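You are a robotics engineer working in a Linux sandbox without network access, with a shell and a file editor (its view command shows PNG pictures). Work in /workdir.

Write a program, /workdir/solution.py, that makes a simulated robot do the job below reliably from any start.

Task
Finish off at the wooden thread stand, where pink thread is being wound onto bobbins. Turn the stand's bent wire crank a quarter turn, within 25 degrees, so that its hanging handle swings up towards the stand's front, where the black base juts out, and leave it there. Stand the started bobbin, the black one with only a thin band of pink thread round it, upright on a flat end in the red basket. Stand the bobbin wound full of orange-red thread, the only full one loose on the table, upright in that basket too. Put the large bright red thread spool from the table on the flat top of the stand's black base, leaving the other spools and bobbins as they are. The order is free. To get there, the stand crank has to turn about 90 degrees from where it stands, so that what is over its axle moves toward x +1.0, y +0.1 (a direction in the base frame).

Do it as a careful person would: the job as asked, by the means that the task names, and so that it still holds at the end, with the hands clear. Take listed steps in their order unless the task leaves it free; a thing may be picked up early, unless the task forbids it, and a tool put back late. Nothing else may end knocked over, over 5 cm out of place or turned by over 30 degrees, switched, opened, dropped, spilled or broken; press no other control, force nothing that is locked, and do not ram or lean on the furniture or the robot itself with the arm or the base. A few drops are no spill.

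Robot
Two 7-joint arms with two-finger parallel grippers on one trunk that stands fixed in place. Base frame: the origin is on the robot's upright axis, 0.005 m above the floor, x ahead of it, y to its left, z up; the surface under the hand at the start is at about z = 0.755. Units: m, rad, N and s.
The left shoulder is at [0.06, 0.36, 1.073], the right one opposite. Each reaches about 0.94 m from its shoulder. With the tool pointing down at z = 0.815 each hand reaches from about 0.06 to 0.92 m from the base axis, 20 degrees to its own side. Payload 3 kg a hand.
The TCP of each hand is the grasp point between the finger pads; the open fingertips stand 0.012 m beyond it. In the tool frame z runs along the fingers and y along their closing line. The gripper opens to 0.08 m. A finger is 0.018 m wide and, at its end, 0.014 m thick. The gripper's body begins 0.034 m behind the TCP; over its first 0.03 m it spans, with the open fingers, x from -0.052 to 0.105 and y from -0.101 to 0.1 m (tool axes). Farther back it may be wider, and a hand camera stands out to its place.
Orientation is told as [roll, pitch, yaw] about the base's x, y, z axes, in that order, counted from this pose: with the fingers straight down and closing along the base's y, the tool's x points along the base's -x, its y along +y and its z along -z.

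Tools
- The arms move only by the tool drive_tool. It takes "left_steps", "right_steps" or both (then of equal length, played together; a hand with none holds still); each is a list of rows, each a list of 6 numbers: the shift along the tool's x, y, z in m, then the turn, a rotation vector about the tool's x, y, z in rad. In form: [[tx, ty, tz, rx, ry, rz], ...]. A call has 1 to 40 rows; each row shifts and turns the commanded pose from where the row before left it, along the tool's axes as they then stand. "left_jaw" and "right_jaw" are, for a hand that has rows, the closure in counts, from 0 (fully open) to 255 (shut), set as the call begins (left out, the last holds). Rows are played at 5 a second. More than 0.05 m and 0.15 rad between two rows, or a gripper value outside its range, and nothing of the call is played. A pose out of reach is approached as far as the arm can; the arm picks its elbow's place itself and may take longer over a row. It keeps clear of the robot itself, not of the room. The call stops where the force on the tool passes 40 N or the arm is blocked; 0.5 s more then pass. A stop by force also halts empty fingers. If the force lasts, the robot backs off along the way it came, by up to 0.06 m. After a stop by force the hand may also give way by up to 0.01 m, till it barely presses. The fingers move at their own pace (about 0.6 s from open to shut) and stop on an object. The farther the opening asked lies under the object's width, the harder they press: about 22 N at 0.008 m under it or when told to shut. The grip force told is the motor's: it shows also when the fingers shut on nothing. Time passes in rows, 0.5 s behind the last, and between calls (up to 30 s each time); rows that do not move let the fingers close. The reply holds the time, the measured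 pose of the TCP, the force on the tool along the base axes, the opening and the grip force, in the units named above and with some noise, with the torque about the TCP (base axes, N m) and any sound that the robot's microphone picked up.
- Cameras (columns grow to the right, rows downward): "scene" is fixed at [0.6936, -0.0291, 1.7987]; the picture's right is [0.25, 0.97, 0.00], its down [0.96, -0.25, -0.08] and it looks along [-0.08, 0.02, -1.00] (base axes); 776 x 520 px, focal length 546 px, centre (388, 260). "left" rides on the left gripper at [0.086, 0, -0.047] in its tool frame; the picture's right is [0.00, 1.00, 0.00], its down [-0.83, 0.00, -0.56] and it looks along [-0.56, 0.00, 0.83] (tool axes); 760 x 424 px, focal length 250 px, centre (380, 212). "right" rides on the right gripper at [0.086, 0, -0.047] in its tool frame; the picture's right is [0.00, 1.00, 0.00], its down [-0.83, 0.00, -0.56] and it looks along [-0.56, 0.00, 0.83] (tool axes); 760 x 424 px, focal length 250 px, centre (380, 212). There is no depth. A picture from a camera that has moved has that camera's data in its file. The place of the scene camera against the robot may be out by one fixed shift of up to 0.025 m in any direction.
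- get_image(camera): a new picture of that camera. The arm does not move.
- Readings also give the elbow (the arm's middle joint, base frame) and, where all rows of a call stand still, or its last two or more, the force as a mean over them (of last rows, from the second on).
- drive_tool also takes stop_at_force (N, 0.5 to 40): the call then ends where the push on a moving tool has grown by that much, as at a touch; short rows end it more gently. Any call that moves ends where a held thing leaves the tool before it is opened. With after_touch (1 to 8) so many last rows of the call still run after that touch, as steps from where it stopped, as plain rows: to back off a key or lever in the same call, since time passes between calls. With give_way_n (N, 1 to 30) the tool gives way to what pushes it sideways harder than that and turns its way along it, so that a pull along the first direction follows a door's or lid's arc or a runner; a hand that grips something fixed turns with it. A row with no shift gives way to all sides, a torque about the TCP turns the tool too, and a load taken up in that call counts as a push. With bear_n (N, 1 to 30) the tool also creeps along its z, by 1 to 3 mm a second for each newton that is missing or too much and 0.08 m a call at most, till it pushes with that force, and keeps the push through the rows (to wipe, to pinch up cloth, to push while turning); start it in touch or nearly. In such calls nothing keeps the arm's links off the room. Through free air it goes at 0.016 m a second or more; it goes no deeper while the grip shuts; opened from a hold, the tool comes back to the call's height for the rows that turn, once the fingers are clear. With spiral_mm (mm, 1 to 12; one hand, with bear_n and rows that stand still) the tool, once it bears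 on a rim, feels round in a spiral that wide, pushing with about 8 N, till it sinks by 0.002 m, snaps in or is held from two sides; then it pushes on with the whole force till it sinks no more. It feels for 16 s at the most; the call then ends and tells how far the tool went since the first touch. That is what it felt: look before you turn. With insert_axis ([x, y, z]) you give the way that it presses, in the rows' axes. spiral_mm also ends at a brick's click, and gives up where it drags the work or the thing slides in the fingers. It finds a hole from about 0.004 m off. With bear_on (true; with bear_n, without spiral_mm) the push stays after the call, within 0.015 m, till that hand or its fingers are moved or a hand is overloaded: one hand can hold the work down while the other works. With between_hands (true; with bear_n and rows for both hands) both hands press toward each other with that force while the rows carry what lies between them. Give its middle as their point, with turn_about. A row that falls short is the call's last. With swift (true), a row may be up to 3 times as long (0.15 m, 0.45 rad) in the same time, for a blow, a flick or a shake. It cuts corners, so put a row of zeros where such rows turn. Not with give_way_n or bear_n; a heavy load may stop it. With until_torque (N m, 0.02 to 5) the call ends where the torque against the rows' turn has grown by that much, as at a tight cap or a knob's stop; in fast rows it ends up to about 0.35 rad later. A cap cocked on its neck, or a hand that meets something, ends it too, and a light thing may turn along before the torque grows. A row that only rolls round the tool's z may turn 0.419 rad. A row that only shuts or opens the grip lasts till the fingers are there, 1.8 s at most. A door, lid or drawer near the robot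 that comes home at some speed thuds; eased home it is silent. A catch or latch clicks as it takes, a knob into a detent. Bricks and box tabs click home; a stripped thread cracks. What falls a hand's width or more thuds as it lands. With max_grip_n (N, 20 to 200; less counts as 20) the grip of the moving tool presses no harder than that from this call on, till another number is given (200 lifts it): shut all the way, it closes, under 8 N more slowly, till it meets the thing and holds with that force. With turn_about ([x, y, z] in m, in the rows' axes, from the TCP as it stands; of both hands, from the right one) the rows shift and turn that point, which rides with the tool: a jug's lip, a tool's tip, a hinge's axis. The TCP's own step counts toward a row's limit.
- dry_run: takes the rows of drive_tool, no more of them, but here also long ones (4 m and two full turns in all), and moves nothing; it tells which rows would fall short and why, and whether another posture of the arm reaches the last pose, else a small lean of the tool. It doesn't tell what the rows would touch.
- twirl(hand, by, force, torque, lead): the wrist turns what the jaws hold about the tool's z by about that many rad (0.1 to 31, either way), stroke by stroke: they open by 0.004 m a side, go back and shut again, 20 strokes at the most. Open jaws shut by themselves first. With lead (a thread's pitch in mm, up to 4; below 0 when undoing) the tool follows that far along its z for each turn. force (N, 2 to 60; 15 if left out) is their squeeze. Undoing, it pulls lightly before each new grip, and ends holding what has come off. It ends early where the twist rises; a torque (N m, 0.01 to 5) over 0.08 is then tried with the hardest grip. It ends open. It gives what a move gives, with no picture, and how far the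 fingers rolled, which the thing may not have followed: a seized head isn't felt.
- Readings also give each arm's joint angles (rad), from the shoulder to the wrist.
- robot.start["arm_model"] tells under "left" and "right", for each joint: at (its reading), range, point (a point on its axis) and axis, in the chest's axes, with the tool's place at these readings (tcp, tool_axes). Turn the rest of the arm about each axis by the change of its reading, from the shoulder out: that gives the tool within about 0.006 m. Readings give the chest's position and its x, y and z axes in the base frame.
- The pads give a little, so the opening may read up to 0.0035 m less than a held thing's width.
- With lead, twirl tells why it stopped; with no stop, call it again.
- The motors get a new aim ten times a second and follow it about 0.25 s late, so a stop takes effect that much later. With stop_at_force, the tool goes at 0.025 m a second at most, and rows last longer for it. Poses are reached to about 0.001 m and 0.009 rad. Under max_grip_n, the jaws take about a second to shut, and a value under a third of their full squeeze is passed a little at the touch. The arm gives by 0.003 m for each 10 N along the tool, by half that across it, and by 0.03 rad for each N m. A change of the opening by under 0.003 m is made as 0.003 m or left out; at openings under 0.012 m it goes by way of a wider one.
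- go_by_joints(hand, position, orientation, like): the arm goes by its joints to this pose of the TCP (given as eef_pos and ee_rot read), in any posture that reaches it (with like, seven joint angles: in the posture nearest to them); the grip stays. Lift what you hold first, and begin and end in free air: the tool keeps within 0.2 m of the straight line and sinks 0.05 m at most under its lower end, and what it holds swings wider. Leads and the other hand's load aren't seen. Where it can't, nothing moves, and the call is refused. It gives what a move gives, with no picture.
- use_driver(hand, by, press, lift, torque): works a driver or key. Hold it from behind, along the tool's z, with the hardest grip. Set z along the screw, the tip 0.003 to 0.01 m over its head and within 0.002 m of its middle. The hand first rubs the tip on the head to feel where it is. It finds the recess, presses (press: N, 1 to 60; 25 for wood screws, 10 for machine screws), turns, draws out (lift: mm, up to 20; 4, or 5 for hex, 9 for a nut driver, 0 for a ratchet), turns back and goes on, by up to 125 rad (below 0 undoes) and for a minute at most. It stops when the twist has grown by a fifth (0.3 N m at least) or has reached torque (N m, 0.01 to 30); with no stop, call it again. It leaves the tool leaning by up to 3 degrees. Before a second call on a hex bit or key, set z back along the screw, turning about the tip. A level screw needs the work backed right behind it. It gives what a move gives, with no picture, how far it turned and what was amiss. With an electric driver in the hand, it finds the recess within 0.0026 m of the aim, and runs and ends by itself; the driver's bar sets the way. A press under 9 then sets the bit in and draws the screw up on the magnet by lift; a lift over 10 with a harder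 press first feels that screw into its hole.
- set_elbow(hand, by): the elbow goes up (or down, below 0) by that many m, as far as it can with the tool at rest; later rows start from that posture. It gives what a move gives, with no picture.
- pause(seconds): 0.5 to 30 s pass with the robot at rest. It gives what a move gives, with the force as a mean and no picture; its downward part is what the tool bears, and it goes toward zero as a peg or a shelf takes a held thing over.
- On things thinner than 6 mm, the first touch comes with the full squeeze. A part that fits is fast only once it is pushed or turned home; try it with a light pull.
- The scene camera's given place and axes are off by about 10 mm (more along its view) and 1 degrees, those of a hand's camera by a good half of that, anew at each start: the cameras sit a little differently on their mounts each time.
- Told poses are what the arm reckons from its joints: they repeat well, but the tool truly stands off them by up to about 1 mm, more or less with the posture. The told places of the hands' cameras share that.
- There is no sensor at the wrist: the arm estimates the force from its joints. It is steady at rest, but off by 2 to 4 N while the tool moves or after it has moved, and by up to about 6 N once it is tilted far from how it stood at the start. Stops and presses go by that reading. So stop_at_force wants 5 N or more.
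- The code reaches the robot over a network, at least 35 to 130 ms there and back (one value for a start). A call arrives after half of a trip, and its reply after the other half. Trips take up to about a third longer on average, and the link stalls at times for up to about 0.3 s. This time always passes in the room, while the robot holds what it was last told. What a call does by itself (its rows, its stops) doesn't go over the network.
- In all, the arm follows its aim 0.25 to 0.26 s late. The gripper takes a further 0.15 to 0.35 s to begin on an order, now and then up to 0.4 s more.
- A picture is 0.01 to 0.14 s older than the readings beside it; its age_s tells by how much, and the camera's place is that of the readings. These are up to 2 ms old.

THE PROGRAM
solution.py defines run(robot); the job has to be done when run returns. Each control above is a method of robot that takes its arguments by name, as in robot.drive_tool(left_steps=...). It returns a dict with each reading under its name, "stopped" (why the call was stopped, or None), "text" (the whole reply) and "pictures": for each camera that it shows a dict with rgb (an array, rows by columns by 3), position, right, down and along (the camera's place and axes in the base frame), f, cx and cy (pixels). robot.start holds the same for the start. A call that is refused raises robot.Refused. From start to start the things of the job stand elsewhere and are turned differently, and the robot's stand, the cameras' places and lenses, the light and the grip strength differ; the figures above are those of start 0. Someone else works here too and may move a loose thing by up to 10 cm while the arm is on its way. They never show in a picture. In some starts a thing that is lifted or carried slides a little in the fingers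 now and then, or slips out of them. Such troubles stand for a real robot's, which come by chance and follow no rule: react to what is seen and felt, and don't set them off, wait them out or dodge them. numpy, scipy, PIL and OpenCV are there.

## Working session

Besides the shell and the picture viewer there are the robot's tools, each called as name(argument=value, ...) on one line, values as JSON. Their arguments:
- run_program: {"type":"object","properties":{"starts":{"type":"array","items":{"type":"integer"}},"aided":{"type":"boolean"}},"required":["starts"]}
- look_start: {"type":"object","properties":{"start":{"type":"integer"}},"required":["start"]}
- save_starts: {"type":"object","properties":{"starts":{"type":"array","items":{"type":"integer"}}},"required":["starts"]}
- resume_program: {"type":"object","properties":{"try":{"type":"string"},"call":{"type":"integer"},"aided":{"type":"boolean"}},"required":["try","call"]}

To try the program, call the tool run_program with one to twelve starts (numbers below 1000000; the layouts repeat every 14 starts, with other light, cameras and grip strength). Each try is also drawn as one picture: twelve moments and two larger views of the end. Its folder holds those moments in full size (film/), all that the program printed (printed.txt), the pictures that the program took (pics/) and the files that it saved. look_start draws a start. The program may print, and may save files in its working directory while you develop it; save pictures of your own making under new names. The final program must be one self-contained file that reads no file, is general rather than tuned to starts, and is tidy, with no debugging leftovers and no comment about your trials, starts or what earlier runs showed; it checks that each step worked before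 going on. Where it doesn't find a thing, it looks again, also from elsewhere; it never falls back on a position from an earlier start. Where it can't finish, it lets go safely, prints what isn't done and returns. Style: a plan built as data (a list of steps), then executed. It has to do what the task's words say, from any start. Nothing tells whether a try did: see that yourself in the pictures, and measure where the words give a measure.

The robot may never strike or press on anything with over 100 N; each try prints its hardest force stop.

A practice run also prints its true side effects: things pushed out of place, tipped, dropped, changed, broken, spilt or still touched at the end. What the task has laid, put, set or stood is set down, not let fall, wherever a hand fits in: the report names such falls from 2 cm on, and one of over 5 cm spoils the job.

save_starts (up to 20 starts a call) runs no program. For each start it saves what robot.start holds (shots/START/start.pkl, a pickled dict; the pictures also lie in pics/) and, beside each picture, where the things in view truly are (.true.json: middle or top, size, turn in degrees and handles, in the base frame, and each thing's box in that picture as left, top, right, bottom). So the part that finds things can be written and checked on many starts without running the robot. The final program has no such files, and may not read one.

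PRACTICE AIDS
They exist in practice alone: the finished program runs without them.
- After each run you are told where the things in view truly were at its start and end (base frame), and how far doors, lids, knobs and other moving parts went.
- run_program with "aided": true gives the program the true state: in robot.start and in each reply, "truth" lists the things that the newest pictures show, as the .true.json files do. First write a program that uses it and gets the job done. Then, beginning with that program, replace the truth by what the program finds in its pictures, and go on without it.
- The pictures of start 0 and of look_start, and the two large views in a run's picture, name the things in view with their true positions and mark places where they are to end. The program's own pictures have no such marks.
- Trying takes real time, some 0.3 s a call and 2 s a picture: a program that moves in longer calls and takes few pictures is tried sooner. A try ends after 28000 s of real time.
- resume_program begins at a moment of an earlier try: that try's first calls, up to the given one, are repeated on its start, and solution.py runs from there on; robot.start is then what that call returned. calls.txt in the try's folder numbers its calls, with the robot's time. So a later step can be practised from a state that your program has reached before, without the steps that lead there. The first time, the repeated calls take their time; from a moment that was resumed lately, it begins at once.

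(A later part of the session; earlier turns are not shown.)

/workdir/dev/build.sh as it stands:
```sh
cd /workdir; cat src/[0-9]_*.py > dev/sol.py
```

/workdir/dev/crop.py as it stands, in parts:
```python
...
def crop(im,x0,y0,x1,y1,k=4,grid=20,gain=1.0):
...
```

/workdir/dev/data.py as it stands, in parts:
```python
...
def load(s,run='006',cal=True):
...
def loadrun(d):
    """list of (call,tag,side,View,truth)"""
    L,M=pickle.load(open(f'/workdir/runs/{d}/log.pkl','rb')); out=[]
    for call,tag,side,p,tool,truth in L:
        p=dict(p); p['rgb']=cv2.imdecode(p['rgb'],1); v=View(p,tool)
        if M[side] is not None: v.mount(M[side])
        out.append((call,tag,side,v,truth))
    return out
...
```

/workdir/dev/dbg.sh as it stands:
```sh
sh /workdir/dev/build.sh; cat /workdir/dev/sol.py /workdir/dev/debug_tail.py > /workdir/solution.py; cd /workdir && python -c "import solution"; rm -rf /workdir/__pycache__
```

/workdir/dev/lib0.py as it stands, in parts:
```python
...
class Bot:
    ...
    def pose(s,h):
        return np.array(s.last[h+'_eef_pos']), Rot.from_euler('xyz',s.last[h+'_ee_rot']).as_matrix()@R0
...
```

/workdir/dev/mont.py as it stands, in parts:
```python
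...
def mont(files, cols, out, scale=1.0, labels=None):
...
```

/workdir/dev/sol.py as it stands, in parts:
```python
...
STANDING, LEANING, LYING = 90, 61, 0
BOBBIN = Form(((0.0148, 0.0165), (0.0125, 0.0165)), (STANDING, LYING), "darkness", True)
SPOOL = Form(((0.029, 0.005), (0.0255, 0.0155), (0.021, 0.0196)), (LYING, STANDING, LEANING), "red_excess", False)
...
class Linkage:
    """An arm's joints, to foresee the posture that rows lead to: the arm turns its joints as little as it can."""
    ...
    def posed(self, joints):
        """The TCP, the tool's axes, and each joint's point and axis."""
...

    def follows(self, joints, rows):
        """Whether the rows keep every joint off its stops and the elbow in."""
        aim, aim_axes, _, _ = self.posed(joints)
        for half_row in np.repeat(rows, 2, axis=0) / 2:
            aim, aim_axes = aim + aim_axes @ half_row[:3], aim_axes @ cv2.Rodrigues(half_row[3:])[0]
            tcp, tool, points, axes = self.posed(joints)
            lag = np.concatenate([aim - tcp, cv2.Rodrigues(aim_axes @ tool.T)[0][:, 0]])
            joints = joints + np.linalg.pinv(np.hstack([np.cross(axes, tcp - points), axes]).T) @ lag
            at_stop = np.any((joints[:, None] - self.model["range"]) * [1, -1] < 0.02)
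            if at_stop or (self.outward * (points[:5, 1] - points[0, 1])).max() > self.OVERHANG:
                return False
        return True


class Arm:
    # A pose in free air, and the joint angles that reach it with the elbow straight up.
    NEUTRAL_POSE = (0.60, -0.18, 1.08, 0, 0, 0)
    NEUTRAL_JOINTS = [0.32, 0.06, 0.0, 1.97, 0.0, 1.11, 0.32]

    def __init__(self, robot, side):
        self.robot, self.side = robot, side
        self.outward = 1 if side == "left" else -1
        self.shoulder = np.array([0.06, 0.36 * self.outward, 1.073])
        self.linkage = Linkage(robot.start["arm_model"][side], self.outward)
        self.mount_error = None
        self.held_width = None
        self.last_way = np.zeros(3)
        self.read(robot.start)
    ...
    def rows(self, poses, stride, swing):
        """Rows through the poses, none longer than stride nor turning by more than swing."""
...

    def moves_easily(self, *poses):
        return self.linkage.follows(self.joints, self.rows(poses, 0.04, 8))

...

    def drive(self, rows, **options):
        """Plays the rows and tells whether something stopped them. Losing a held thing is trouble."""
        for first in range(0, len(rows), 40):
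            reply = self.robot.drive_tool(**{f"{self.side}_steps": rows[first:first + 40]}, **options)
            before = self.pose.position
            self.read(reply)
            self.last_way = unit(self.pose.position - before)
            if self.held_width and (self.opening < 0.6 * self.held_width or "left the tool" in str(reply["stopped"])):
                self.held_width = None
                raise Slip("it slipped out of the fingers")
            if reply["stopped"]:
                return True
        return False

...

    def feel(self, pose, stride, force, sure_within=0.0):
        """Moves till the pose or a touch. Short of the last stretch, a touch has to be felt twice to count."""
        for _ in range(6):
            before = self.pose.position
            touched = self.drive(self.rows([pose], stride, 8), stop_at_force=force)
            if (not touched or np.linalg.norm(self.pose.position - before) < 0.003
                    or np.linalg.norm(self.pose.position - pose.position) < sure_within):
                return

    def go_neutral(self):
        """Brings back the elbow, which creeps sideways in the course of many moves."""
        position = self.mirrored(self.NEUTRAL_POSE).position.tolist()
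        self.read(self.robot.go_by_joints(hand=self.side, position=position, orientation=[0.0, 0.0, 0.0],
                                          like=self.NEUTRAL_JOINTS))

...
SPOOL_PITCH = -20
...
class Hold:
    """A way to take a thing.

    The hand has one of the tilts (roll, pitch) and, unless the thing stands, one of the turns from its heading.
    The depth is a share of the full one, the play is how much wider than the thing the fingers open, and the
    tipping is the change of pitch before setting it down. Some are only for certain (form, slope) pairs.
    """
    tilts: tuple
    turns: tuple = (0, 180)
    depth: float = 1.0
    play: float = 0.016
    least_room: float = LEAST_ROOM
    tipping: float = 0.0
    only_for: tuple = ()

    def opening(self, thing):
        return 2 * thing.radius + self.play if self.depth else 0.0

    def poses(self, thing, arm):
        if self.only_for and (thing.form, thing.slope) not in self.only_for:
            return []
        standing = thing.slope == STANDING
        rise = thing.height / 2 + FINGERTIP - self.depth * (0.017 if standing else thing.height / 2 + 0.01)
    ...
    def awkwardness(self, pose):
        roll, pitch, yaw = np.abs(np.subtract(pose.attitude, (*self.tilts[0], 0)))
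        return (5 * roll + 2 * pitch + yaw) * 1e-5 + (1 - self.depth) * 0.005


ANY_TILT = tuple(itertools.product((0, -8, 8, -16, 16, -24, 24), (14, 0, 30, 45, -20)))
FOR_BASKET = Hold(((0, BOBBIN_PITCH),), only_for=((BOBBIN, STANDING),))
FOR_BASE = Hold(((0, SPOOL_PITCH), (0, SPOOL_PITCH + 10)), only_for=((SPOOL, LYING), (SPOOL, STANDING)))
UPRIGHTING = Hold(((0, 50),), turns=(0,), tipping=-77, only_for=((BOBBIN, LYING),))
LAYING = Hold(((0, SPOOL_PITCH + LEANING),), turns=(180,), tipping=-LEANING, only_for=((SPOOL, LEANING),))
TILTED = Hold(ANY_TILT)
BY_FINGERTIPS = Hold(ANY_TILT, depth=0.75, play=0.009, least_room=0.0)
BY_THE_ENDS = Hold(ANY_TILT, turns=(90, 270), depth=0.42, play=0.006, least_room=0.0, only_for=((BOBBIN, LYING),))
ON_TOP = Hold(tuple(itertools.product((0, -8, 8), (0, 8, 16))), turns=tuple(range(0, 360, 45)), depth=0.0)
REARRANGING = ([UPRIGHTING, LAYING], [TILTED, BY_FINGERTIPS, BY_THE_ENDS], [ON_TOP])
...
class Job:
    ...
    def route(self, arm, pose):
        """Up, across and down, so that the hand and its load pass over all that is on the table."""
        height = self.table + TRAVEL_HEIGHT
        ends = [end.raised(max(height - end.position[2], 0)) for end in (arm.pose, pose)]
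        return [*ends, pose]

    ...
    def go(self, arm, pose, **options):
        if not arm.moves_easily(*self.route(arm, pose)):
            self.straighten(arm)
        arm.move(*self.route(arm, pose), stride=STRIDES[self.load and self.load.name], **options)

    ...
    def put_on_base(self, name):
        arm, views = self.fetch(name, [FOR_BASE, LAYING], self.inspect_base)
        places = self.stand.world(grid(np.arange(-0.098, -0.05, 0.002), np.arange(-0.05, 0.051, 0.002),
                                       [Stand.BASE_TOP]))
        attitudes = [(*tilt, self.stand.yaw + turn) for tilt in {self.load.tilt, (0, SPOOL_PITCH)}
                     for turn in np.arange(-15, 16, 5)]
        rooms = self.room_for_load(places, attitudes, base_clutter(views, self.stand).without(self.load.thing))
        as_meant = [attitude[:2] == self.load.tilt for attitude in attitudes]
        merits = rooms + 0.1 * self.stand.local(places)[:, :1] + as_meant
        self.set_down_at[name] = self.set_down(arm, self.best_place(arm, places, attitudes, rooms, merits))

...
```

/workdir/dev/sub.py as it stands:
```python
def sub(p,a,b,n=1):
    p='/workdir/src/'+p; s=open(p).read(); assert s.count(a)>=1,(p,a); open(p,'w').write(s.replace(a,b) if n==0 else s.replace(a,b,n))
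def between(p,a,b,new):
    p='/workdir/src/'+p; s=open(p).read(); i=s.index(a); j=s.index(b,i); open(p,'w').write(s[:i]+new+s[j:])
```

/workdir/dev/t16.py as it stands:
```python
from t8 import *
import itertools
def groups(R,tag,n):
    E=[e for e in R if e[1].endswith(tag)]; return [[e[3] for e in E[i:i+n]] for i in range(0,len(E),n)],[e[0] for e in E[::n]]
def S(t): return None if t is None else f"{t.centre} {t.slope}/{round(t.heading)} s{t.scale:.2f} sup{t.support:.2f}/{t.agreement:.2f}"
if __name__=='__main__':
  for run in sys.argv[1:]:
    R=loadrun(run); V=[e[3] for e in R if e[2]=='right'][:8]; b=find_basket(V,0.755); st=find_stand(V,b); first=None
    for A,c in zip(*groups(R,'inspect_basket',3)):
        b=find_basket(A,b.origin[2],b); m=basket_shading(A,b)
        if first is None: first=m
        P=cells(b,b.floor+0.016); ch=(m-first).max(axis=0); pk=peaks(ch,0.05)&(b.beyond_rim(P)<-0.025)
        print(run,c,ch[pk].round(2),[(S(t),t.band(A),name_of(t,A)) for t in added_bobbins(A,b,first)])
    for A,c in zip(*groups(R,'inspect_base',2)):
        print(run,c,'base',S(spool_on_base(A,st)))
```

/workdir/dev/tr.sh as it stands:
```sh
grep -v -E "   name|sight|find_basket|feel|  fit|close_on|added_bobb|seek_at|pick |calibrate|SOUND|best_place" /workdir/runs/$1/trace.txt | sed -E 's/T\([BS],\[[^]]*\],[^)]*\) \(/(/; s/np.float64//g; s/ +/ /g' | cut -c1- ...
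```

```bash
cd /workdir/dev && python - <<'E'
import pickle,numpy as np,glob,collections
for d in sorted(glob.glob('/workdir/runs/01[78]_*')+glob.glob('/workdir/runs/02[35]_*')):
    J=pickle.load(open(d+'/joints.pkl','rb')); m=collections.defaultdict(lambda:9)
    for j in J:
        k=j[1].split('/')[1] if '/' in j[1] else ('held' if j[7]<0.03 else '-')
        m[k]=min(m[k],j[5][3])
    print(d[-11:],{k:v for k,v in m.items() if v<1.2})
E
grep -n "def crop" -A8 t*.py | head -14
```

```text
017_start14 {'-': 0.972, 'locate': 0.466, 'pick': 1.087, 'set_down': 1.08, 'inspect_crank': 1.126, 'held': 0.871, 'feel': 0.906, 'close_on': 0.899}
017_start15 {'-': 1.173, 'locate': 0.417}
017_start18 {'-': 1.175, 'locate': 0.442, 'set_down': 1.175}
017_start19 {'locate': 0.494}
017_start20 {'-': 0.492, 'locate': 0.412, 'pick': 0.475, 'set_down': 0.487}
017_start21 {'-': 0.85, 'locate': 0.48, 'set_down': 1.052}
017_start22 {'-': 0.401, 'locate': 0.454, 'set_down': 0.796}
018_start16 {}
018_start17 {'-': 0.628, 'locate': 0.386}
018_start23 {'-': 0.853, 'locate': 1.028, 'set_down': 0.826}
018_start24 {'-': 1.091, 'locate': 0.489, 'set_down': 1.08}
018_start25 {'locate': 0.408}
018_start26 {'-': 1.04, 'locate': 0.286, 'set_down': 1.025}
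018_start27 {'locate': 0.45, 'pick': 0.965}
023_start14 {'-': 0.979, 'locate': 0.489, 'pick': 1.096, 'coax': 1.157, 'set_down': 1.047, 'inspect_crank': 1.122, 'held': 0.867, 'feel': 0.867, 'close_on': 0.867}
023_start21 {'-': 0.644, 'locate': 0.583, 'pick': 1.079, 'set_down': 0.646}
023_start22 {'-': 0.387, 'locate': 0.581, 'pick': 0.756, 'set_down': 0.904}
023_start25 {'locate': 0.92}
25_start101 {'-': 0.637, 'locate': 0.808, 'set_down': 0.445}
25_start102 {}
t8.py:3:def crop(v,p,half=0.035,size=300,gamma=0.6):
t8.py-4-    c=v.project(np.array([p]))[0]; r=half*v.focal/v.depth(np.array([p]))[0]
t8.py-5-    M=np.array([[size/2/r,0,size/2-c[0]*size/2/r],[0,size/2/r,size/2-c[1]*size/2/r]])
t8.py-6-    im=cv2.warpAffine(bgr(v),M,(size,size),flags=cv2.INTER_CUBIC)
t8.py-7-    return (255*(im/255.)**gamma).astype(np.uint8)
t8.py-8-if __name__=='__main__':
t8.py-9-    R=loadrun('008_start1'); V={e[0]:e[3] for e in R}; print([(e[0],e[1]) for e in R if 40<e[0]<120])
t8.py-10-    ims=[crop(V[48],[0.4441,-0.0378,0.7765]),crop(V[73],[0.4775,-0.0448,0.7787]),crop(V[91],[0.4663,-0.1186,0.7764]),crop(V[97],V[97].tool[0]),
t8.py-11-     crop(V[61],[0.4775,-0.0448,0.7787]),crop(V[63],[0.4775,-0.0448,0.7787]),crop(V[44],[0.4441,-0.0378,0.7765]),crop(V[87],[0.4663,-0.1186,0.7764])]
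```

```bash
cd /workdir/dev && cat > t43.py <<'E'
from t34 import *
ims=[];lab=[]
for run in ['023_start14','023_start21','023_start22','023_start25','019_start22','019_start17','020_start22','021_start22']:
    try: R=loadrun(run)
    except Exception as ex: continue
    for e in R:
        v=e[3]
        if 'pick' not in e[1]: continue
        T=[t for t in (e[4] or []) if t['name']=='wound bobbin' and np.linalg.norm(np.array(t['centre'])-v.tool[0])<0.062]
        if T:
            t=min(T,key=lambda t:np.linalg.norm(np.array(t['centre'])-v.tool[0]))
            ims.append(crop(v,np.array(t['centre']),0.026,256,0.6)); lab.append(f"{run[2]}{run[-2:]} {e[0]} {t.get('tilt')}")
print(t)
mont(ims[:20],5,'o.png',labels=lab)
E
python t43.py
```

```text
{'name': 'wound bobbin', 'centre': [0.543, -0.144, 0.766], 'size': [0.032, 0.032, 0.028], 'yaw': 17.0, 'tilt': 0, 'foot_top_z': [0.752, 0.781]}
```

View /workdir/dev/o.png

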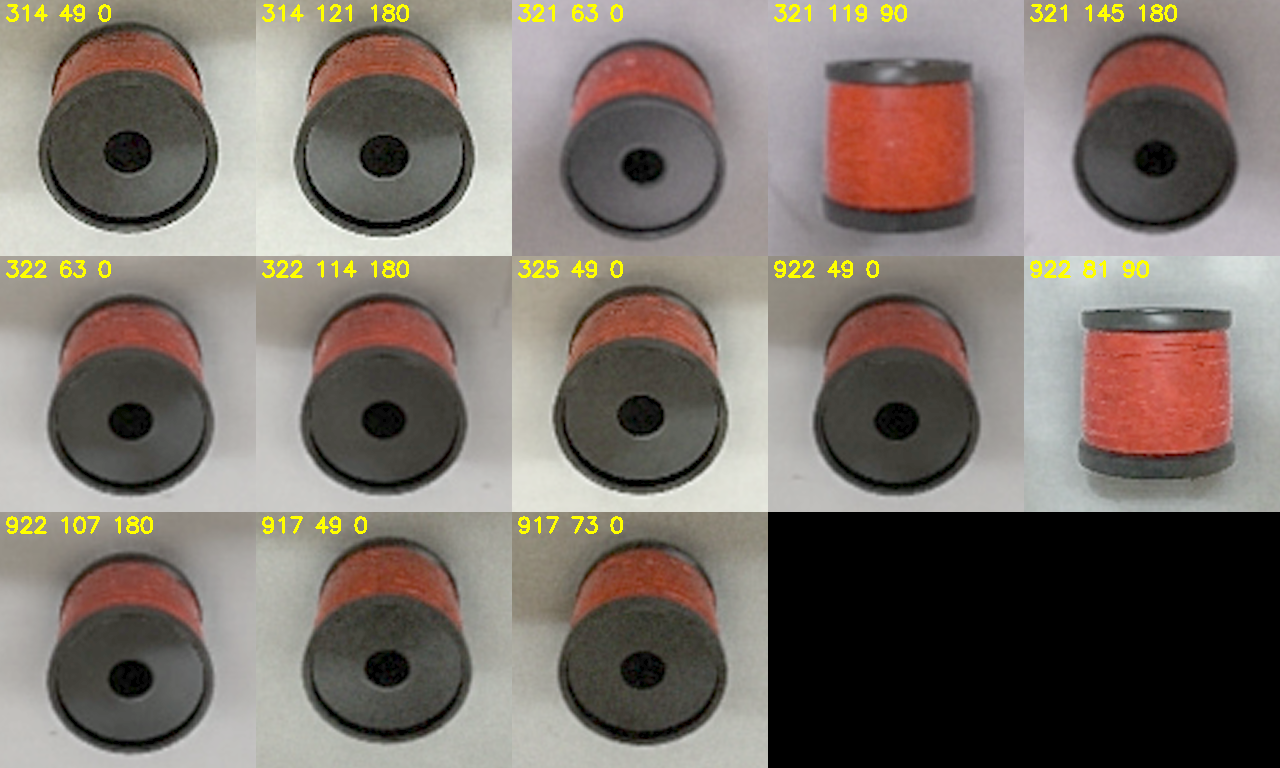

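```bash
cd /workdir/dev && python - <<'E'
from sub import *
between('7_arm.py',"    def follows(self, joints, rows):","\n\nclass Arm:",'''    def after(self, joints, rows):
        """The joint angles after the rows; None if one comes to its stop or the elbow swings out on the way."""
        aim, aim_axes, _, _ = self.posed(joints)
        for half_row in np.repeat(rows, 2, axis=0) / 2:
            aim, aim_axes = aim + aim_axes @ half_row[:3], aim_axes @ cv2.Rodrigues(half_row[3:])[0]
            tcp, tool, points, axes = self.posed(joints)
            lag = np.concatenate([aim - tcp, cv2.Rodrigues(aim_axes @ tool.T)[0][:, 0]])
            joints = joints + np.linalg.pinv(np.hstack([np.cross(axes, tcp - points), axes]).T) @ lag
            at_stop = np.any((joints[:, None] - self.model["range"]) * [1, -1] < 0.02)
            if at_stop or (self.outward * (points[:5, 1] - points[0, 1])).max() > self.OVERHANG:
                return None
        return joints
''')
between('7_arm.py',"    def moves_easily(self, *poses):","    def drive(self",'''    def posture_after(self, *poses):
        return self.linkage.after(self.joints, self.rows(poses, 0.04, 8))

    def reaches(self, *poses):
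        """Whether it can go through the poses and still have its elbow bent enough to work at the last."""
        joints = self.posture_after(*poses)
        if joints is None or joints[3] < self.LEAST_BEND:
            return False
        return f"{self.side} hand would fall short" not in self.robot.dry_run(
            **{f"{self.side}_steps": self.rows(poses, 0.3, 45)})

''')
sub('7_arm.py',"""    NEUTRAL_JOINTS = [0.32, 0.06, 0.0, 1.97, 0.0, 1.11, 0.32]
""","""    NEUTRAL_JOINTS = [0.32, 0.06, 0.0, 1.97, 0.0, 1.11, 0.32]
    LEAST_BEND = 0.65
""")
between('7_arm.py',"    def feel(self","    def go_neutral",'''    def feel(self, pose, stride, force, sure_within=0.003):
        """Moves till the pose or a touch. Short of the last stretch, a touch has to be felt twice to count."""
        for _ in range(6):
            before = self.pose.position
            self.drive(self.rows([pose], stride, 8), stop_at_force=force)
            if (np.linalg.norm(self.pose.position - before) < 0.003
                    or np.linalg.norm(self.pose.position - pose.position) < sure_within):
                return

''')
sub('8_job.py',"if not arm.moves_easily(*self.route(arm, pose)):","if arm.posture_after(*self.route(arm, pose)) is None:")
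sub('8_job.py',"""    tipping is the change of pitch before setting it down. Some are only for certain (form, slope) pairs.
""","""    tipping is the change of pitch before setting it down. The handicap counts against the room that it leaves.
    Some are only for certain (form, slope) pairs.
""")
sub('8_job.py',"""    tipping: float = 0.0
""","""    tipping: float = 0.0
    handicap: float = 0.0
""")
sub('8_job.py',"* 1e-5 + (1 - self.depth) * 0.005","* 1e-5 + self.handicap")
sub('8_job.py',"""FOR_BASE = Hold(((0, SPOOL_PITCH), (0, SPOOL_PITCH + 10)), only_for=((SPOOL, LYING), (SPOOL, STANDING)))
""","""FOR_BASE = Hold(((0, SPOOL_PITCH),), only_for=((SPOOL, LYING), (SPOOL, STANDING)))
FOR_BASE_STEEPER = replace(FOR_BASE, tilts=((0, SPOOL_PITCH + 10),), handicap=0.002)
""")
sub('8_job.py',"""BY_FINGERTIPS = Hold(ANY_TILT, depth=0.75, play=0.009, least_room=0.0)
BY_THE_ENDS = Hold(ANY_TILT, turns=(90, 270), depth=0.42, play=0.006, least_room=0.0, only_for=((BOBBIN, LYING),))
""","""BY_FINGERTIPS = Hold(ANY_TILT, depth=0.75, play=0.009, least_room=0.0, handicap=0.00125)
BY_THE_ENDS = Hold(ANY_TILT, turns=(90, 270), depth=0.42, play=0.006, least_room=0.0, handicap=0.003,
                   only_for=((BOBBIN, LYING),))
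""")
sub('8_job.py',"[FOR_BASE, LAYING]","[FOR_BASE, FOR_BASE_STEEPER, LAYING]")
E
grep -n "moves_easily\|follows" ../src/*.py *.py | grep -v "sol.py\|clean_v"; sh tr.sh 017_start20 | grep -i "spool\|BASE"; python - <<'E'
import sys; sys.path.insert(0,'/workdir/dev')
from data import *
S=pickle.load(open(glob.glob('/workdir/shots/*/start.pkl')[0],'rb'))
err=[]
for d in sorted(glob.glob('/workdir/runs/01[78]_*')+glob.glob('/workdir/runs/02[35]_*')):
    J=pickle.load(open(d+'/joints.pkl','rb')); last={}
    for j in J:
        if j[9] and j[2] in last and (j[5][3]<1.0 or last[j[2]][3]<0.7) and 'feel' not in j[1]:
            L=Linkage(S['arm_model'][j[2]],1 if j[2]=='left' else -1); q=L.after(np.array(last[j[2]]),j[9])
            err.append((last[j[2]][3],j[5][3],None if q is None else round(float(q[3]),2)))
        last[j[2]]=j[5]
print([e for e in err if e[2] is None or abs(e[1]-e[2])>0.06],len(err))
E
```

```text
t10.py:13:            at(arm,N,arm.NEUTRAL_JOINTS); print('o' if arm.moves_easily(*job.route(arm,Pose(np.array([x,y,0.78]),att))) else '.',end='')
t18.py:18:            row+='#' if a.moves_easily(p.raised(0.13),p) else '.'
t19.py:11:    p=Pose(np.array([x,y,table+0.018]),(*att[:2],ys[0])); return a.moves_easily(p.raised(0.13),p)
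#104 t144 locate large spool left -> (T(S,[0.5339 0.1508 0.7724],-5,s0.968,sup1.00),.) 
#104 t144 best_grasp left (FOR_BASE) -> (None,None) 
#130 t182 locate large spool left -> (T(S,[ 0.4704 -0.1203 0.7723],0,s0.968,sup1.00),.) 
#132 t185 best_grasp left (FOR_BASE) -> (FOR_BASE,P([ 0.4704 -0.1203 0.7743],[ 0. -20. 0.3])) 
While trying to put the large spool on the stand's base: it slipped out of the fingers.
#155 t219 locate large spool left -> (T(S,[ 0.4943 -0.1083 0.7822],None,s0.970,sup1.00),.) 
#156 t219 best_grasp left (FOR_BASE) -> (FOR_BASE,P([ 0.4943 -0.1083 0.8053],[ 0. -20. -90.])) 
#173 t249 spool_on_base [2] Stand([0.9361 0.0111 0.9666],-5.2,sw13.9) -> T(S,[ 0.8488 -0.0117 0.8594],None,s0.977,sup1.00) 
#209 t307 spool_on_base [2] Stand([0.9376 0.0103 0.9671],-5.3,sw102.9) -> T(S,[ 0.85 -0.0129 0.8603],None,s0.999,sup1.00) 
[(1.972, 0.466, None), (1.976, 0.496, None), (1.977, 0.417, None), (1.977, 0.459, None), (1.976, 0.442, None), (1.93, 0.494, 0.78), (1.923, 0.499, 0.6), (1.974, 0.412, None), (1.871, 0.473, 0.62), (2.056, 0.599, 0.73), (1.97, 0.48, None), (1.977, 0.497, None), (1.97, 0.461, None), (1.115, 0.401, 1.13), (1.976, 0.454, None), (1.115, 0.496, 0.96), (1.976, 0.531, 0.93), (1.977, 0.478, None), (1.976, 0.424, None), (1.97, 0.417, None), (1.974, 0.553, None), (1.969, 0.44, None), (1.97, 0.492, None), (1.969, 0.454, None), (1.976, 0.483, None), (1.967, 0.386, None), (1.972, 0.517, None), (1.965, 0.431, None), (1.97, 0.445, None), (1.977, 0.489, None), (1.972, 0.461, None), (1.974, 0.408, 1.12), (1.974, 0.468, 0.69), (1.976, 0.428, 0.64), (1.974, 0.353, None), (1.972, 0.497, None), (1.974, 0.286, None), (1.97, 0.518, None), (1.97, 0.482, None), (1.97, 0.468, None), (1.976, 0.449, None), (1.974, 0.527, None), (1.972, 0.485, None), (1.974, 0.499, None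), (1.97, 0.527, None), (1.972, 0.531, None), (1.972, 0.45, None), (1.974, 0.489, None), (1.974, 0.581, 0.4), (1.105, 0.452, 0.58), (1.972, 0.387, 1.17)] 175
```

```bash
cd /workdir && sh dev/dbg.sh && python -c "import solution"
```

```text
(no output)
```

run_program(starts=[107,108,109,110,111,112,113], aided=false)

```text
start 107: the program ran to its end; ended at 351 s after 225 calls; force stops 0; side effects: none; picture: runs/027_start107/film.png
truly, at the start (base frame, m): stand crank middle [0.92, -0.047, 0.965], turned to 0.0 degrees (shut 0.0, open 360.0); started bobbin middle [0.513, 0.038, 0.779], turned -176.0 degrees; red basket top [0.768, -0.206, 0.768], turned -99.0 degrees; wound bobbin middle [0.439, -0.019, 0.779], turned -64.0 degrees; large thread spool middle [0.524, 0.156, 0.784], turned -94.0 degrees; thread stand base top [0.85, 0.033, 0.843], turned -94.0 degrees; filament tape roll middle [0.579, -0.472, 0.824], turned 114.0 degrees; right lid clip middle [0.693, 0.386, 0.859], turned to 0.0 degrees (shut 0.0, open 95.0); red basket middle [0.768, -0.206, 0.807], turned -99.0 degrees; front lid clip middle [0.603, 0.459, 0.859], turned to 0.0 degrees (shut 0.0, open 95.0); wound bobbin middle [0.768, -0.284, 0.783], turned -17.0 degrees; open carton middle [0.675, -0.439, 0.81], turned -100.0 degrees; wound bobbin middle [0.768, -0.23, 0.783], turned -41.0 degrees; red-headed lure middle [0.929, -0.355, 0.925], turned 0.0 degrees; wound bobbin middle [0.79, -0.26, 0.783], turned -36.0 degrees; wound bobbin middle [0.767, -0.192, 0.783], turned -47.0 degrees
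truly, at the end (base frame, m): stand crank middle [0.91, -0.047, 0.983], turned to -89.6 degrees (shut 0.0, open 360.0); started bobbin middle [0.697, -0.188, 0.783], turned 147.0 degrees; red basket top [0.768, -0.205, 0.768], turned -99.0 degrees; wound bobbin middle [0.731, -0.203, 0.783], turned 30.0 degrees; large thread spool middle [0.831, 0.001, 0.863], turned -78.0 degrees; thread stand base top [0.851, 0.031, 0.843], turned -94.0 degrees; front lid clip middle [0.603, 0.459, 0.859], turned to 0.0 degrees (shut 0.0, open 95.0); clip lid middle [0.698, 0.452, 0.868], turned -94.0 degrees; left lid clip middle [0.703, 0.517, 0.859], turned to 0.0 degrees (shut 0.0, open 95.0); right lid clip middle [0.693, 0.386, 0.859], turned to 0.0 degrees (shut 0.0, open 95.0); clear box middle [0.698, 0.452, 0.818], turned -94.0 degrees; short silver lure middle [0.636, 0.472, 0.777], turned -15.0 degrees; treble hook middle [0.638, 0.436, 0.78], turned 171.0 degrees
truly, parts that move: stand crank turns from 0 (shut) to 360 (open) degrees: 0 at the start, -90.1 to 0 on the way, -89.6 at the end; right lid clip turns from 0 (shut) to 95 (open) degrees: 0 at the start, 0 to 0 on the way, 0 at the end; front lid clip turns from 0 (shut) to 95 (open) degrees: 0 at the start, 0 to 0 on the way, 0 at the end; back lid clip turns from 0 (shut) to 95 (open) degrees: 0 at the start, 0 to 0 on the way, 0 at the end; supply spool turns from 0 (shut) to 360 (open) degrees: 0 at the start, 0 to 0 on the way, 0 at the end; left lid clip turns from 0 (shut) to 95 (open) degrees: 0 at the start, 0 to 0 on the way, 0 at the end

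start 108: the program ran to its end; ended at 306 s after 196 calls; force stops 0; side effects: none; picture: runs/027_start108/film.png
truly, at the start (base frame, m): stand crank middle [0.903, -0.013, 0.966], turned to 0.0 degrees (shut 0.0, open 360.0); started bobbin middle [0.625, 0.07, 0.78], turned 102.0 degrees; red basket top [0.779, -0.194, 0.769], turned -90.0 degrees; wound bobbin middle [0.453, -0.025, 0.78], turned 150.0 degrees; large thread spool middle [0.48, 0.124, 0.785], turned -85.0 degrees; thread stand base top [0.822, 0.054, 0.844], turned -85.0 degrees; right lid clip middle [0.61, 0.377, 0.86], turned to 0.0 degrees (shut 0.0, open 95.0); clip lid middle [0.605, 0.443, 0.869], turned -85.0 degrees; front lid clip middle [0.51, 0.435, 0.86], turned to 0.0 degrees (shut 0.0, open 95.0); empty bobbin middle [0.642, 0.238, 0.78], turned -47.0 degrees; empty bobbin middle [0.663, 0.266, 0.78], turned -72.0 degrees; empty bobbin middle [0.651, 0.299, 0.78], turned -35.0 degrees; empty bobbin middle [0.677, 0.232, 0.78], turned -46.0 degrees; empty bobbin middle [0.687, 0.295, 0.78], turned -60.0 degrees; empty bobbin middle [0.686, 0.199, 0.78], turned -25.0 degrees; empty bobbin middle [0.7, 0.263, 0.78], turned -26.0 degrees
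truly, at the end (base frame, m): stand crank middle [0.894, -0.015, 0.984], turned to -88.6 degrees (shut 0.0, open 360.0); started bobbin middle [0.707, -0.188, 0.784], turned 73.0 degrees; red basket top [0.779, -0.194, 0.769], turned -90.0 degrees; wound bobbin middle [0.736, -0.214, 0.784], turned -169.0 degrees; large thread spool middle [0.808, 0.019, 0.864], turned -69.0 degrees; thread stand base top [0.823, 0.052, 0.844], turned -85.0 degrees; front lid clip middle [0.51, 0.435, 0.86], turned to 0.0 degrees (shut 0.0, open 95.0); left lid clip middle [0.599, 0.509, 0.86], turned to 0.0 degrees (shut 0.0, open 95.0); clip lid middle [0.605, 0.443, 0.869], turned -85.0 degrees; right lid clip middle [0.61, 0.377, 0.86], turned to 0.0 degrees (shut 0.0, open 95.0); back lid clip middle [0.7, 0.451, 0.86], turned to 0.0 degrees (shut 0.0, open 95.0); clear box middle [0.605, 0.443, 0.819], turned -85.0 degrees; squat reel box lid middle [0.771, 0.571, 0.893], turned to -0.0 degrees (shut 0.0, open 120.0); yellow lure middle [0.791, 0.423, 0.911], turned -127.0 degrees; medium silver lure middle [0.6, 0.445, 0.778], turned -70.0 degrees; medium silver lure middle [0.626, 0.472, 0.778], turned -72.0 degrees
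truly, parts that move: stand crank turns from 0 (shut) to 360 (open) degrees: 0 at the start, -88.6 to 0.1 on the way, -88.6 at the end; right lid clip turns from 0 (shut) to 95 (open) degrees: 0 at the start, 0 to 0 on the way, 0 at the end; front lid clip turns from 0 (shut) to 95 (open) degrees: 0 at the start, 0 to 0 on the way, 0 at the end; back lid clip turns from 0 (shut) to 95 (open) degrees: 0 at the start, 0 to 0 on the way, 0 at the end; tall reel box lid turns from 0 (shut) to 120 (open) degrees: -0 at the start, -0 to -0 on the way, -0 at the end; supply spool turns from 0 (shut) to 360 (open) degrees: 0 at the start, 0 to 430 on the way, 430 at the end; left lid clip turns from 0 (shut) to 95 (open) degrees: 0 at the start, 0 to 0 on the way, 0 at the end; squat reel box lid turns from 0 (shut) to 120 (open) degrees: -0 at the start, -0 to -0 on the way, -0 at the end
While trying to stand the wound bobbin in the basket: the wound bobbin is no longer where it was.

start 109: the program ran to its end; ended at 273 s after 172 calls; force stops 0; side effects: none; picture: runs/027_start109/film.png
truly, at the start (base frame, m): stand crank middle [0.888, 0.015, 0.962], turned to 0.0 degrees (shut 0.0, open 360.0); started bobbin middle [0.586, 0.079, 0.777], turned -27.0 degrees; red basket top [0.755, -0.16, 0.765], turned -93.0 degrees; wound bobbin middle [0.504, -0.088, 0.777], turned -92.0 degrees; large thread spool middle [0.471, 0.172, 0.782], turned -88.0 degrees; thread stand base top [0.81, 0.086, 0.84], turned -88.0 degrees; red basket middle [0.755, -0.16, 0.805], turned -93.0 degrees; wound bobbin middle [0.758, -0.185, 0.781], turned -35.0 degrees; wound bobbin middle [0.764, -0.239, 0.781], turned -10.0 degrees; filament tape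 roll middle [0.595, -0.446, 0.822], turned 120.0 degrees; wound bobbin middle [0.753, -0.145, 0.781], turned -40.0 degrees; wound bobbin middle [0.784, -0.212, 0.781], turned -30.0 degrees; wound bobbin middle [0.756, -0.109, 0.781], turned -51.0 degrees; wound bobbin middle [0.783, -0.158, 0.781], turned -13.0 degrees; open carton middle [0.689, -0.402, 0.808], turned -94.0 degrees; wound bobbin middle [0.797, -0.245, 0.781], turned -11.0 degrees
truly, at the end (base frame, m): stand crank middle [0.878, 0.014, 0.98], turned to -90.6 degrees (shut 0.0, open 360.0); started bobbin middle [0.681, -0.148, 0.781], turned -57.0 degrees; red basket top [0.755, -0.16, 0.765], turned -93.0 degrees; wound bobbin middle [0.707, -0.179, 0.781], turned -53.0 degrees; large thread spool middle [0.791, 0.055, 0.86], turned -72.0 degrees; thread stand base top [0.81, 0.085, 0.84], turned -88.0 degrees; clip lid middle [0.611, 0.485, 0.865], turned -88.0 degrees; right lid clip middle [0.614, 0.419, 0.856], turned to 0.0 degrees (shut 0.0, open 95.0); back lid clip middle [0.706, 0.489, 0.856], turned to 0.0 degrees (shut 0.0, open 95.0); clear box middle [0.611, 0.485, 0.815], turned -88.0 degrees; yellow lure middle [0.796, 0.456, 0.898], turned -129.0 degrees; squat reel box lid middle [0.784, 0.605, 0.886], turned to -0.0 degrees (shut 0.0, open 120.0); treble hook middle [0.553, 0.464, 0.777], turned 177.0 degrees; treble hook middle [0.559, 0.446, 0.777], turned -172.0 degrees; medium silver lure middle [0.607, 0.487, 0.775], turned -73.0 degrees
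truly, parts that move: stand crank turns from 0 (shut) to 360 (open) degrees: 0 at the start, -91.4 to 0.1 on the way, -90.6 at the end; right lid clip turns from 0 (shut) to 95 (open) degrees: 0 at the start, 0 to 0 on the way, 0 at the end; front lid clip turns from 0 (shut) to 95 (open) degrees: 0 at the start, 0 to 0 on the way, 0 at the end; tall reel box lid turns from 0 (shut) to 120 (open) degrees: -0 at the start, -0 to -0 on the way, -0 at the end; supply spool turns from 0 (shut) to 360 (open) degrees: 0 at the start, 0 to 294.4 on the way, 294.4 at the end; left lid clip turns from 0 (shut) to 95 (open) degrees: 0 at the start, 0 to 0 on the way, 0 at the end; back lid clip turns from 0 (shut) to 95 (open) degrees: 0 at the start, 0 to 0 on the way, 0 at the end; squat reel box lid turns from 0 (shut) to 120 (open) degrees: -0 at the start, -0 to -0 on the way, -0 at the end

start 110: the program ran to its end; ended at 268 s after 172 calls; force stops 0; side effects: none; picture: runs/027_start110/film.png
truly, at the start (base frame, m): stand crank middle [0.912, -0.012, 0.958], turned to 0.0 degrees (shut 0.0, open 360.0); started bobbin middle [0.586, 0.012, 0.772], turned -169.0 degrees; red basket top [0.779, -0.188, 0.761], turned -92.0 degrees; wound bobbin middle [0.52, -0.112, 0.772], turned 31.0 degrees; large thread spool middle [0.495, 0.143, 0.777], turned -88.0 degrees; thread stand base top [0.833, 0.059, 0.836], turned -88.0 degrees; right lid clip middle [0.636, 0.391, 0.852], turned to 0.0 degrees (shut 0.0, open 95.0); clip lid middle [0.633, 0.457, 0.861], turned -88.0 degrees; yellow lure middle [0.818, 0.429, 0.907], turned -129.0 degrees; front lid clip middle [0.538, 0.453, 0.852], turned to 0.0 degrees (shut 0.0, open 95.0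); empty bobbin middle [0.662, 0.25, 0.772], turned -50.0 degrees; empty bobbin middle [0.684, 0.278, 0.772], turned -74.0 degrees; empty bobbin middle [0.674, 0.311, 0.772], turned -37.0 degrees; back lid clip middle [0.729, 0.461, 0.852], turned to 0.0 degrees (shut 0.0, open 95.0); empty bobbin middle [0.696, 0.243, 0.772], turned -49.0 degrees; empty bobbin middle [0.709, 0.305, 0.772], turned -63.0 degrees
truly, at the end (base frame, m): stand crank middle [0.901, -0.014, 0.976], turned to -91.2 degrees (shut 0.0, open 360.0); started bobbin middle [0.715, -0.173, 0.776], turned 154.0 degrees; red basket top [0.779, -0.188, 0.761], turned -92.0 degrees; wound bobbin middle [0.734, -0.209, 0.776], turned 72.0 degrees; large thread spool middle [0.816, 0.024, 0.856], turned -72.0 degrees; thread stand base top [0.834, 0.057, 0.836], turned -88.0 degrees; front lid clip middle [0.538, 0.453, 0.852], turned to 0.0 degrees (shut 0.0, open 95.0); clip lid middle [0.633, 0.457, 0.861], turned -88.0 degrees; left lid clip middle [0.631, 0.523, 0.852], turned to 0.0 degrees (shut 0.0, open 95.0); right lid clip middle [0.636, 0.391, 0.852], turned to 0.0 degrees (shut 0.0, open 95.0); back lid clip middle [0.729, 0.461, 0.852], turned to 0.0 degrees (shut 0.0, open 95.0); clear box middle [0.633, 0.457, 0.81], turned -88.0 degrees; yellow lure middle [0.818, 0.429, 0.907], turned -129.0 degrees; treble hook middle [0.576, 0.435, 0.772], turned 178.0 degrees; squat reel box lid middle [0.806, 0.577, 0.877], turned to -0.0 degrees (shut 0.0, open 120.0)
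truly, parts that move: stand crank turns from 0 (shut) to 360 (open) degrees: 0 at the start, -92.2 to 0.1 on the way, -91.2 at the end; right lid clip turns from 0 (shut) to 95 (open) degrees: 0 at the start, 0 to 0 on the way, 0 at the end; front lid clip turns from 0 (shut) to 95 (open) degrees: 0 at the start, 0 to 0 on the way, 0 at the end; back lid clip turns from 0 (shut) to 95 (open) degrees: 0 at the start, 0 to 0 on the way, 0 at the end; supply spool turns from 0 (shut) to 360 (open) degrees: 0 at the start, 0 to 139.4 on the way, 139.4 at the end; tall reel box lid turns from 0 (shut) to 120 (open) degrees: -0 at the start, -0 to -0 on the way, -0 at the end; left lid clip turns from 0 (shut) to 95 (open) degrees: 0 at the start, 0 to 0 on the way, 0 at the end; squat reel box lid turns from 0 (shut) to 120 (open) degrees: -0 at the start, -0 to -0 on the way, -0 at the end

start 111: the program ran to its end; ended at 287 s after 192 calls; force stops 0; side effects: none; picture: runs/027_start111/film.png
truly, at the start (base frame, m): stand crank middle [0.889, -0.003, 0.963], turned to 0.0 degrees (shut 0.0, open 360.0); started bobbin middle [0.63, 0.112, 0.777], turned 115.0 degrees; red basket top [0.748, -0.173, 0.766], turned -95.0 degrees; wound bobbin middle [0.514, -0.045, 0.777], turned 88.0 degrees; large thread spool middle [0.48, 0.172, 0.782], turned -90.0 degrees; thread stand base top [0.814, 0.071, 0.841], turned -90.0 degrees; wound bobbin middle [0.754, -0.25, 0.781], turned -13.0 degrees; red basket middle [0.748, -0.173, 0.805], turned -95.0 degrees; red-headed lure middle [0.919, -0.31, 0.932], turned 4.0 degrees; wound bobbin middle [0.75, -0.197, 0.781], turned -37.0 degrees; filament tape roll middle [0.58, -0.451, 0.82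], turned 118.0 degrees; wound bobbin middle [0.774, -0.225, 0.781], turned -32.0 degrees; open carton middle [0.672, -0.412, 0.807], turned -96.0 degrees; wound bobbin middle [0.786, -0.258, 0.781], turned -14.0 degrees; gold line spool middle [0.738, -0.438, 0.812], turned -90.0 degrees; wound bobbin middle [0.747, -0.159, 0.781], turned -43.0 degrees
truly, at the end (base frame, m): stand crank middle [0.879, -0.004, 0.981], turned to -89.6 degrees (shut 0.0, open 360.0); started bobbin middle [0.676, -0.16, 0.781], turned 82.0 degrees; red basket top [0.748, -0.172, 0.766], turned -95.0 degrees; wound bobbin middle [0.702, -0.189, 0.781], turned 127.0 degrees; large thread spool middle [0.795, 0.039, 0.861], turned -75.0 degrees; thread stand base top [0.814, 0.07, 0.841], turned -90.0 degrees; front lid clip middle [0.538, 0.479, 0.857], turned to 0.0 degrees (shut 0.0, open 95.0); clip lid middle [0.633, 0.478, 0.866], turned -90.0 degrees; left lid clip middle [0.634, 0.545, 0.857], turned to 0.0 degrees (shut 0.0, open 95.0); right lid clip middle [0.633, 0.412, 0.857], turned to 0.0 degrees (shut 0.0, open 95.0); back lid clip middle [0.728, 0.478, 0.857], turned to 0.0 degrees (shut 0.0, open 95.0); clear box middle [0.633, 0.478, 0.815], turned -90.0 degrees; yellow lure middle [0.816, 0.441, 0.908], turned -132.0 degrees; squat reel box lid middle [0.811, 0.59, 0.889], turned to -0.0 degrees (shut 0.0, open 120.0); medium silver lure middle [0.629, 0.48, 0.776], turned -75.0 degrees
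truly, parts that move: stand crank turns from 0 (shut) to 360 (open) degrees: 0 at the start, -91.1 to 0.1 on the way, -89.6 at the end; right lid clip turns from 0 (shut) to 95 (open) degrees: 0 at the start, 0 to 0 on the way, 0 at the end; front lid clip turns from 0 (shut) to 95 (open) degrees: 0 at the start, 0 to 0 on the way, 0 at the end; supply spool turns from 0 (shut) to 360 (open) degrees: 0 at the start, 0 to 482.2 on the way, 482.2 at the end; tall reel box lid turns from 0 (shut) to 120 (open) degrees: -0 at the start, -0 to -0 on the way, -0 at the end; left lid clip turns from 0 (shut) to 95 (open) degrees: 0 at the start, 0 to 0 on the way, 0 at the end; squat reel box lid turns from 0 (shut) to 120 (open) degrees: -0 at the start, -0 to -0 on the way, -0 at the end; back lid clip turns from 0 (shut) to 95 (open) degrees: 0 at the start, 0 to 0 on the way, 0 at the end
While trying to stand the wound bobbin in the basket: the wound bobbin is no longer where it was.

start 112: the program ran to its end; ended at 268 s after 171 calls; force stops 0; side effects: none; picture: runs/027_start112/film.png
truly, at the start (base frame, m): stand crank middle [0.925, 0.047, 0.955], turned to 0.0 degrees (shut 0.0, open 360.0); started bobbin middle [0.658, 0.054, 0.77], turned -121.0 degrees; red basket top [0.806, -0.138, 0.758], turned -88.0 degrees; wound bobbin middle [0.53, -0.102, 0.77], turned 166.0 degrees; large thread spool middle [0.498, 0.171, 0.774], turned -84.0 degrees; thread stand base top [0.842, 0.111, 0.833], turned -84.0 degrees; filament tape roll middle [0.669, -0.436, 0.814], turned 125.0 degrees; right lid clip middle [0.621, 0.428, 0.849], turned to 0.0 degrees (shut 0.0, open 95.0); open carton middle [0.759, -0.385, 0.801],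 turned -89.0 degrees; empty bobbin middle [0.657, 0.29, 0.77], turned -45.0 degrees; empty bobbin middle [0.702, 0.252, 0.77], turned -23.0 degrees; empty bobbin middle [0.691, 0.285, 0.77], turned -45.0 degrees; empty bobbin middle [0.676, 0.319, 0.77], turned -70.0 degrees; front lid clip middle [0.519, 0.483, 0.849], turned to 0.0 degrees (shut 0.0, open 95.0); gold line spool middle [0.831, -0.403, 0.804], turned -84.0 degrees; wound bobbin middle [0.774, -0.434, 0.775], turned 9.0 degrees
truly, at the end (base frame, m): stand crank middle [0.916, 0.046, 0.972], turned to -89.1 degrees (shut 0.0, open 360.0); started bobbin middle [0.738, -0.127, 0.774], turned 132.0 degrees; red basket top [0.806, -0.138, 0.758], turned -88.0 degrees; wound bobbin middle [0.76, -0.163, 0.774], turned -150.0 degrees; large thread spool middle [0.828, 0.078, 0.853], turned -68.0 degrees; thread stand base top [0.842, 0.111, 0.833], turned -83.0 degrees; clip lid middle [0.613, 0.494, 0.858], turned -84.0 degrees; right lid clip middle [0.621, 0.428, 0.849], turned to 0.0 degrees (shut 0.0, open 95.0); clear box middle [0.613, 0.494, 0.807], turned -84.0 degrees; yellow lure middle [0.799, 0.479, 0.89], turned -124.0 degrees; treble hook middle [0.564, 0.451, 0.769], turned -167.0 degrees; medium silver lure middle [0.609, 0.495, 0.767], turned -68.0 degrees
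truly, parts that move: stand crank turns from 0 (shut) to 360 (open) degrees: 0 at the start, -89.1 to 0.3 on the way, -89.1 at the end; right lid clip turns from 0 (shut) to 95 (open) degrees: 0 at the start, 0 to 0 on the way, 0 at the end; front lid clip turns from 0 (shut) to 95 (open) degrees: 0 at the start, 0 to 0 on the way, 0 at the end; supply spool turns from 0 (shut) to 360 (open) degrees: 0 at the start, 0 to 484.2 on the way, 484.2 at the end; squat reel box lid turns from 0 (shut) to 120 (open) degrees: -0 at the start, -0 to -0 on the way, -0 at the end

start 113: the program ran to its end; ended at 308 s after 195 calls; force stops 0; side effects: none; picture: runs/027_start113/film.png
truly, at the start (base frame, m): stand crank middle [0.894, -0.104, 0.962], turned to 0.0 degrees (shut 0.0, open 360.0); started bobbin middle [0.617, 0.01, 0.777], turned -11.0 degrees; red basket top [0.741, -0.263, 0.765], turned -99.0 degrees; wound bobbin middle [0.444, -0.036, 0.777], turned 36.0 degrees; large thread spool middle [0.498, 0.1, 0.781], turned -95.0 degrees; thread stand base top [0.824, -0.024, 0.84], turned -95.0 degrees; right lid clip middle [0.668, 0.329, 0.856], turned to 0.0 degrees (shut 0.0, open 95.0); clip lid middle [0.673, 0.395, 0.865], turned -95.0 degrees; front lid clip middle [0.578, 0.402, 0.856], turned to 0.0 degrees (shut 0.0, open 95.0); empty bobbin middle [0.677, 0.186, 0.777], turned -56.0 degrees; empty bobbin middle [0.696, 0.245, 0.777], turned -44.0 degrees; empty bobbin middle [0.701, 0.211, 0.777], turned -81.0 degrees; empty bobbin middle [0.71, 0.175, 0.777], turned -56.0 degrees; back lid clip middle [0.768, 0.387, 0.856], turned to 0.0 degrees (shut 0.0, open 95.0); empty bobbin middle [0.73, 0.235, 0.777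], turned -70.0 degrees; clear box middle [0.673, 0.395, 0.814], turned -95.0 degrees
truly, at the end (base frame, m): stand crank middle [0.884, -0.105, 0.98], turned to -88.7 degrees (shut 0.0, open 360.0); started bobbin middle [0.678, -0.237, 0.781], turned 135.0 degrees; red basket top [0.741, -0.263, 0.765], turned -99.0 degrees; wound bobbin middle [0.687, -0.278, 0.781], turned 68.0 degrees; large thread spool middle [0.806, -0.059, 0.86], turned -79.0 degrees; thread stand base top [0.825, -0.026, 0.84], turned -94.0 degrees; front lid clip middle [0.578, 0.402, 0.856], turned to 0.0 degrees (shut 0.0, open 95.0); left lid clip middle [0.678, 0.461, 0.856], turned to 0.0 degrees (shut 0.0, open 95.0); clip lid middle [0.673, 0.395, 0.865], turned -95.0 degrees; right lid clip middle [0.668, 0.329, 0.856], turned to 0.0 degrees (shut 0.0, open 95.0); clear box middle [0.673, 0.395, 0.814], turned -95.0 degrees
truly, parts that move: stand crank turns from 0 (shut) to 360 (open) degrees: 0 at the start, -88.7 to 0 on the way, -88.7 at the end; right lid clip turns from 0 (shut) to 95 (open) degrees: 0 at the start, 0 to 0 on the way, 0 at the end; front lid clip turns from 0 (shut) to 95 (open) degrees: 0 at the start, 0 to 0 on the way, 0 at the end; back lid clip turns from 0 (shut) to 95 (open) degrees: 0 at the start, 0 to 0 on the way, 0 at the end; left lid clip turns from 0 (shut) to 95 (open) degrees: 0 at the start, 0 to 0 on the way, 0 at the end; tall reel box lid turns from 0 (shut) to 120 (open) degrees: -0 at the start, -0 to -0 on the way, -0 at the end; supply spool turns from 0 (shut) to 360 (open) degrees: 0 at the start, 0 to 105 on the way, 105 at the end
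While trying to stand the started bobbin in the basket: it slipped out of the fingers.
```

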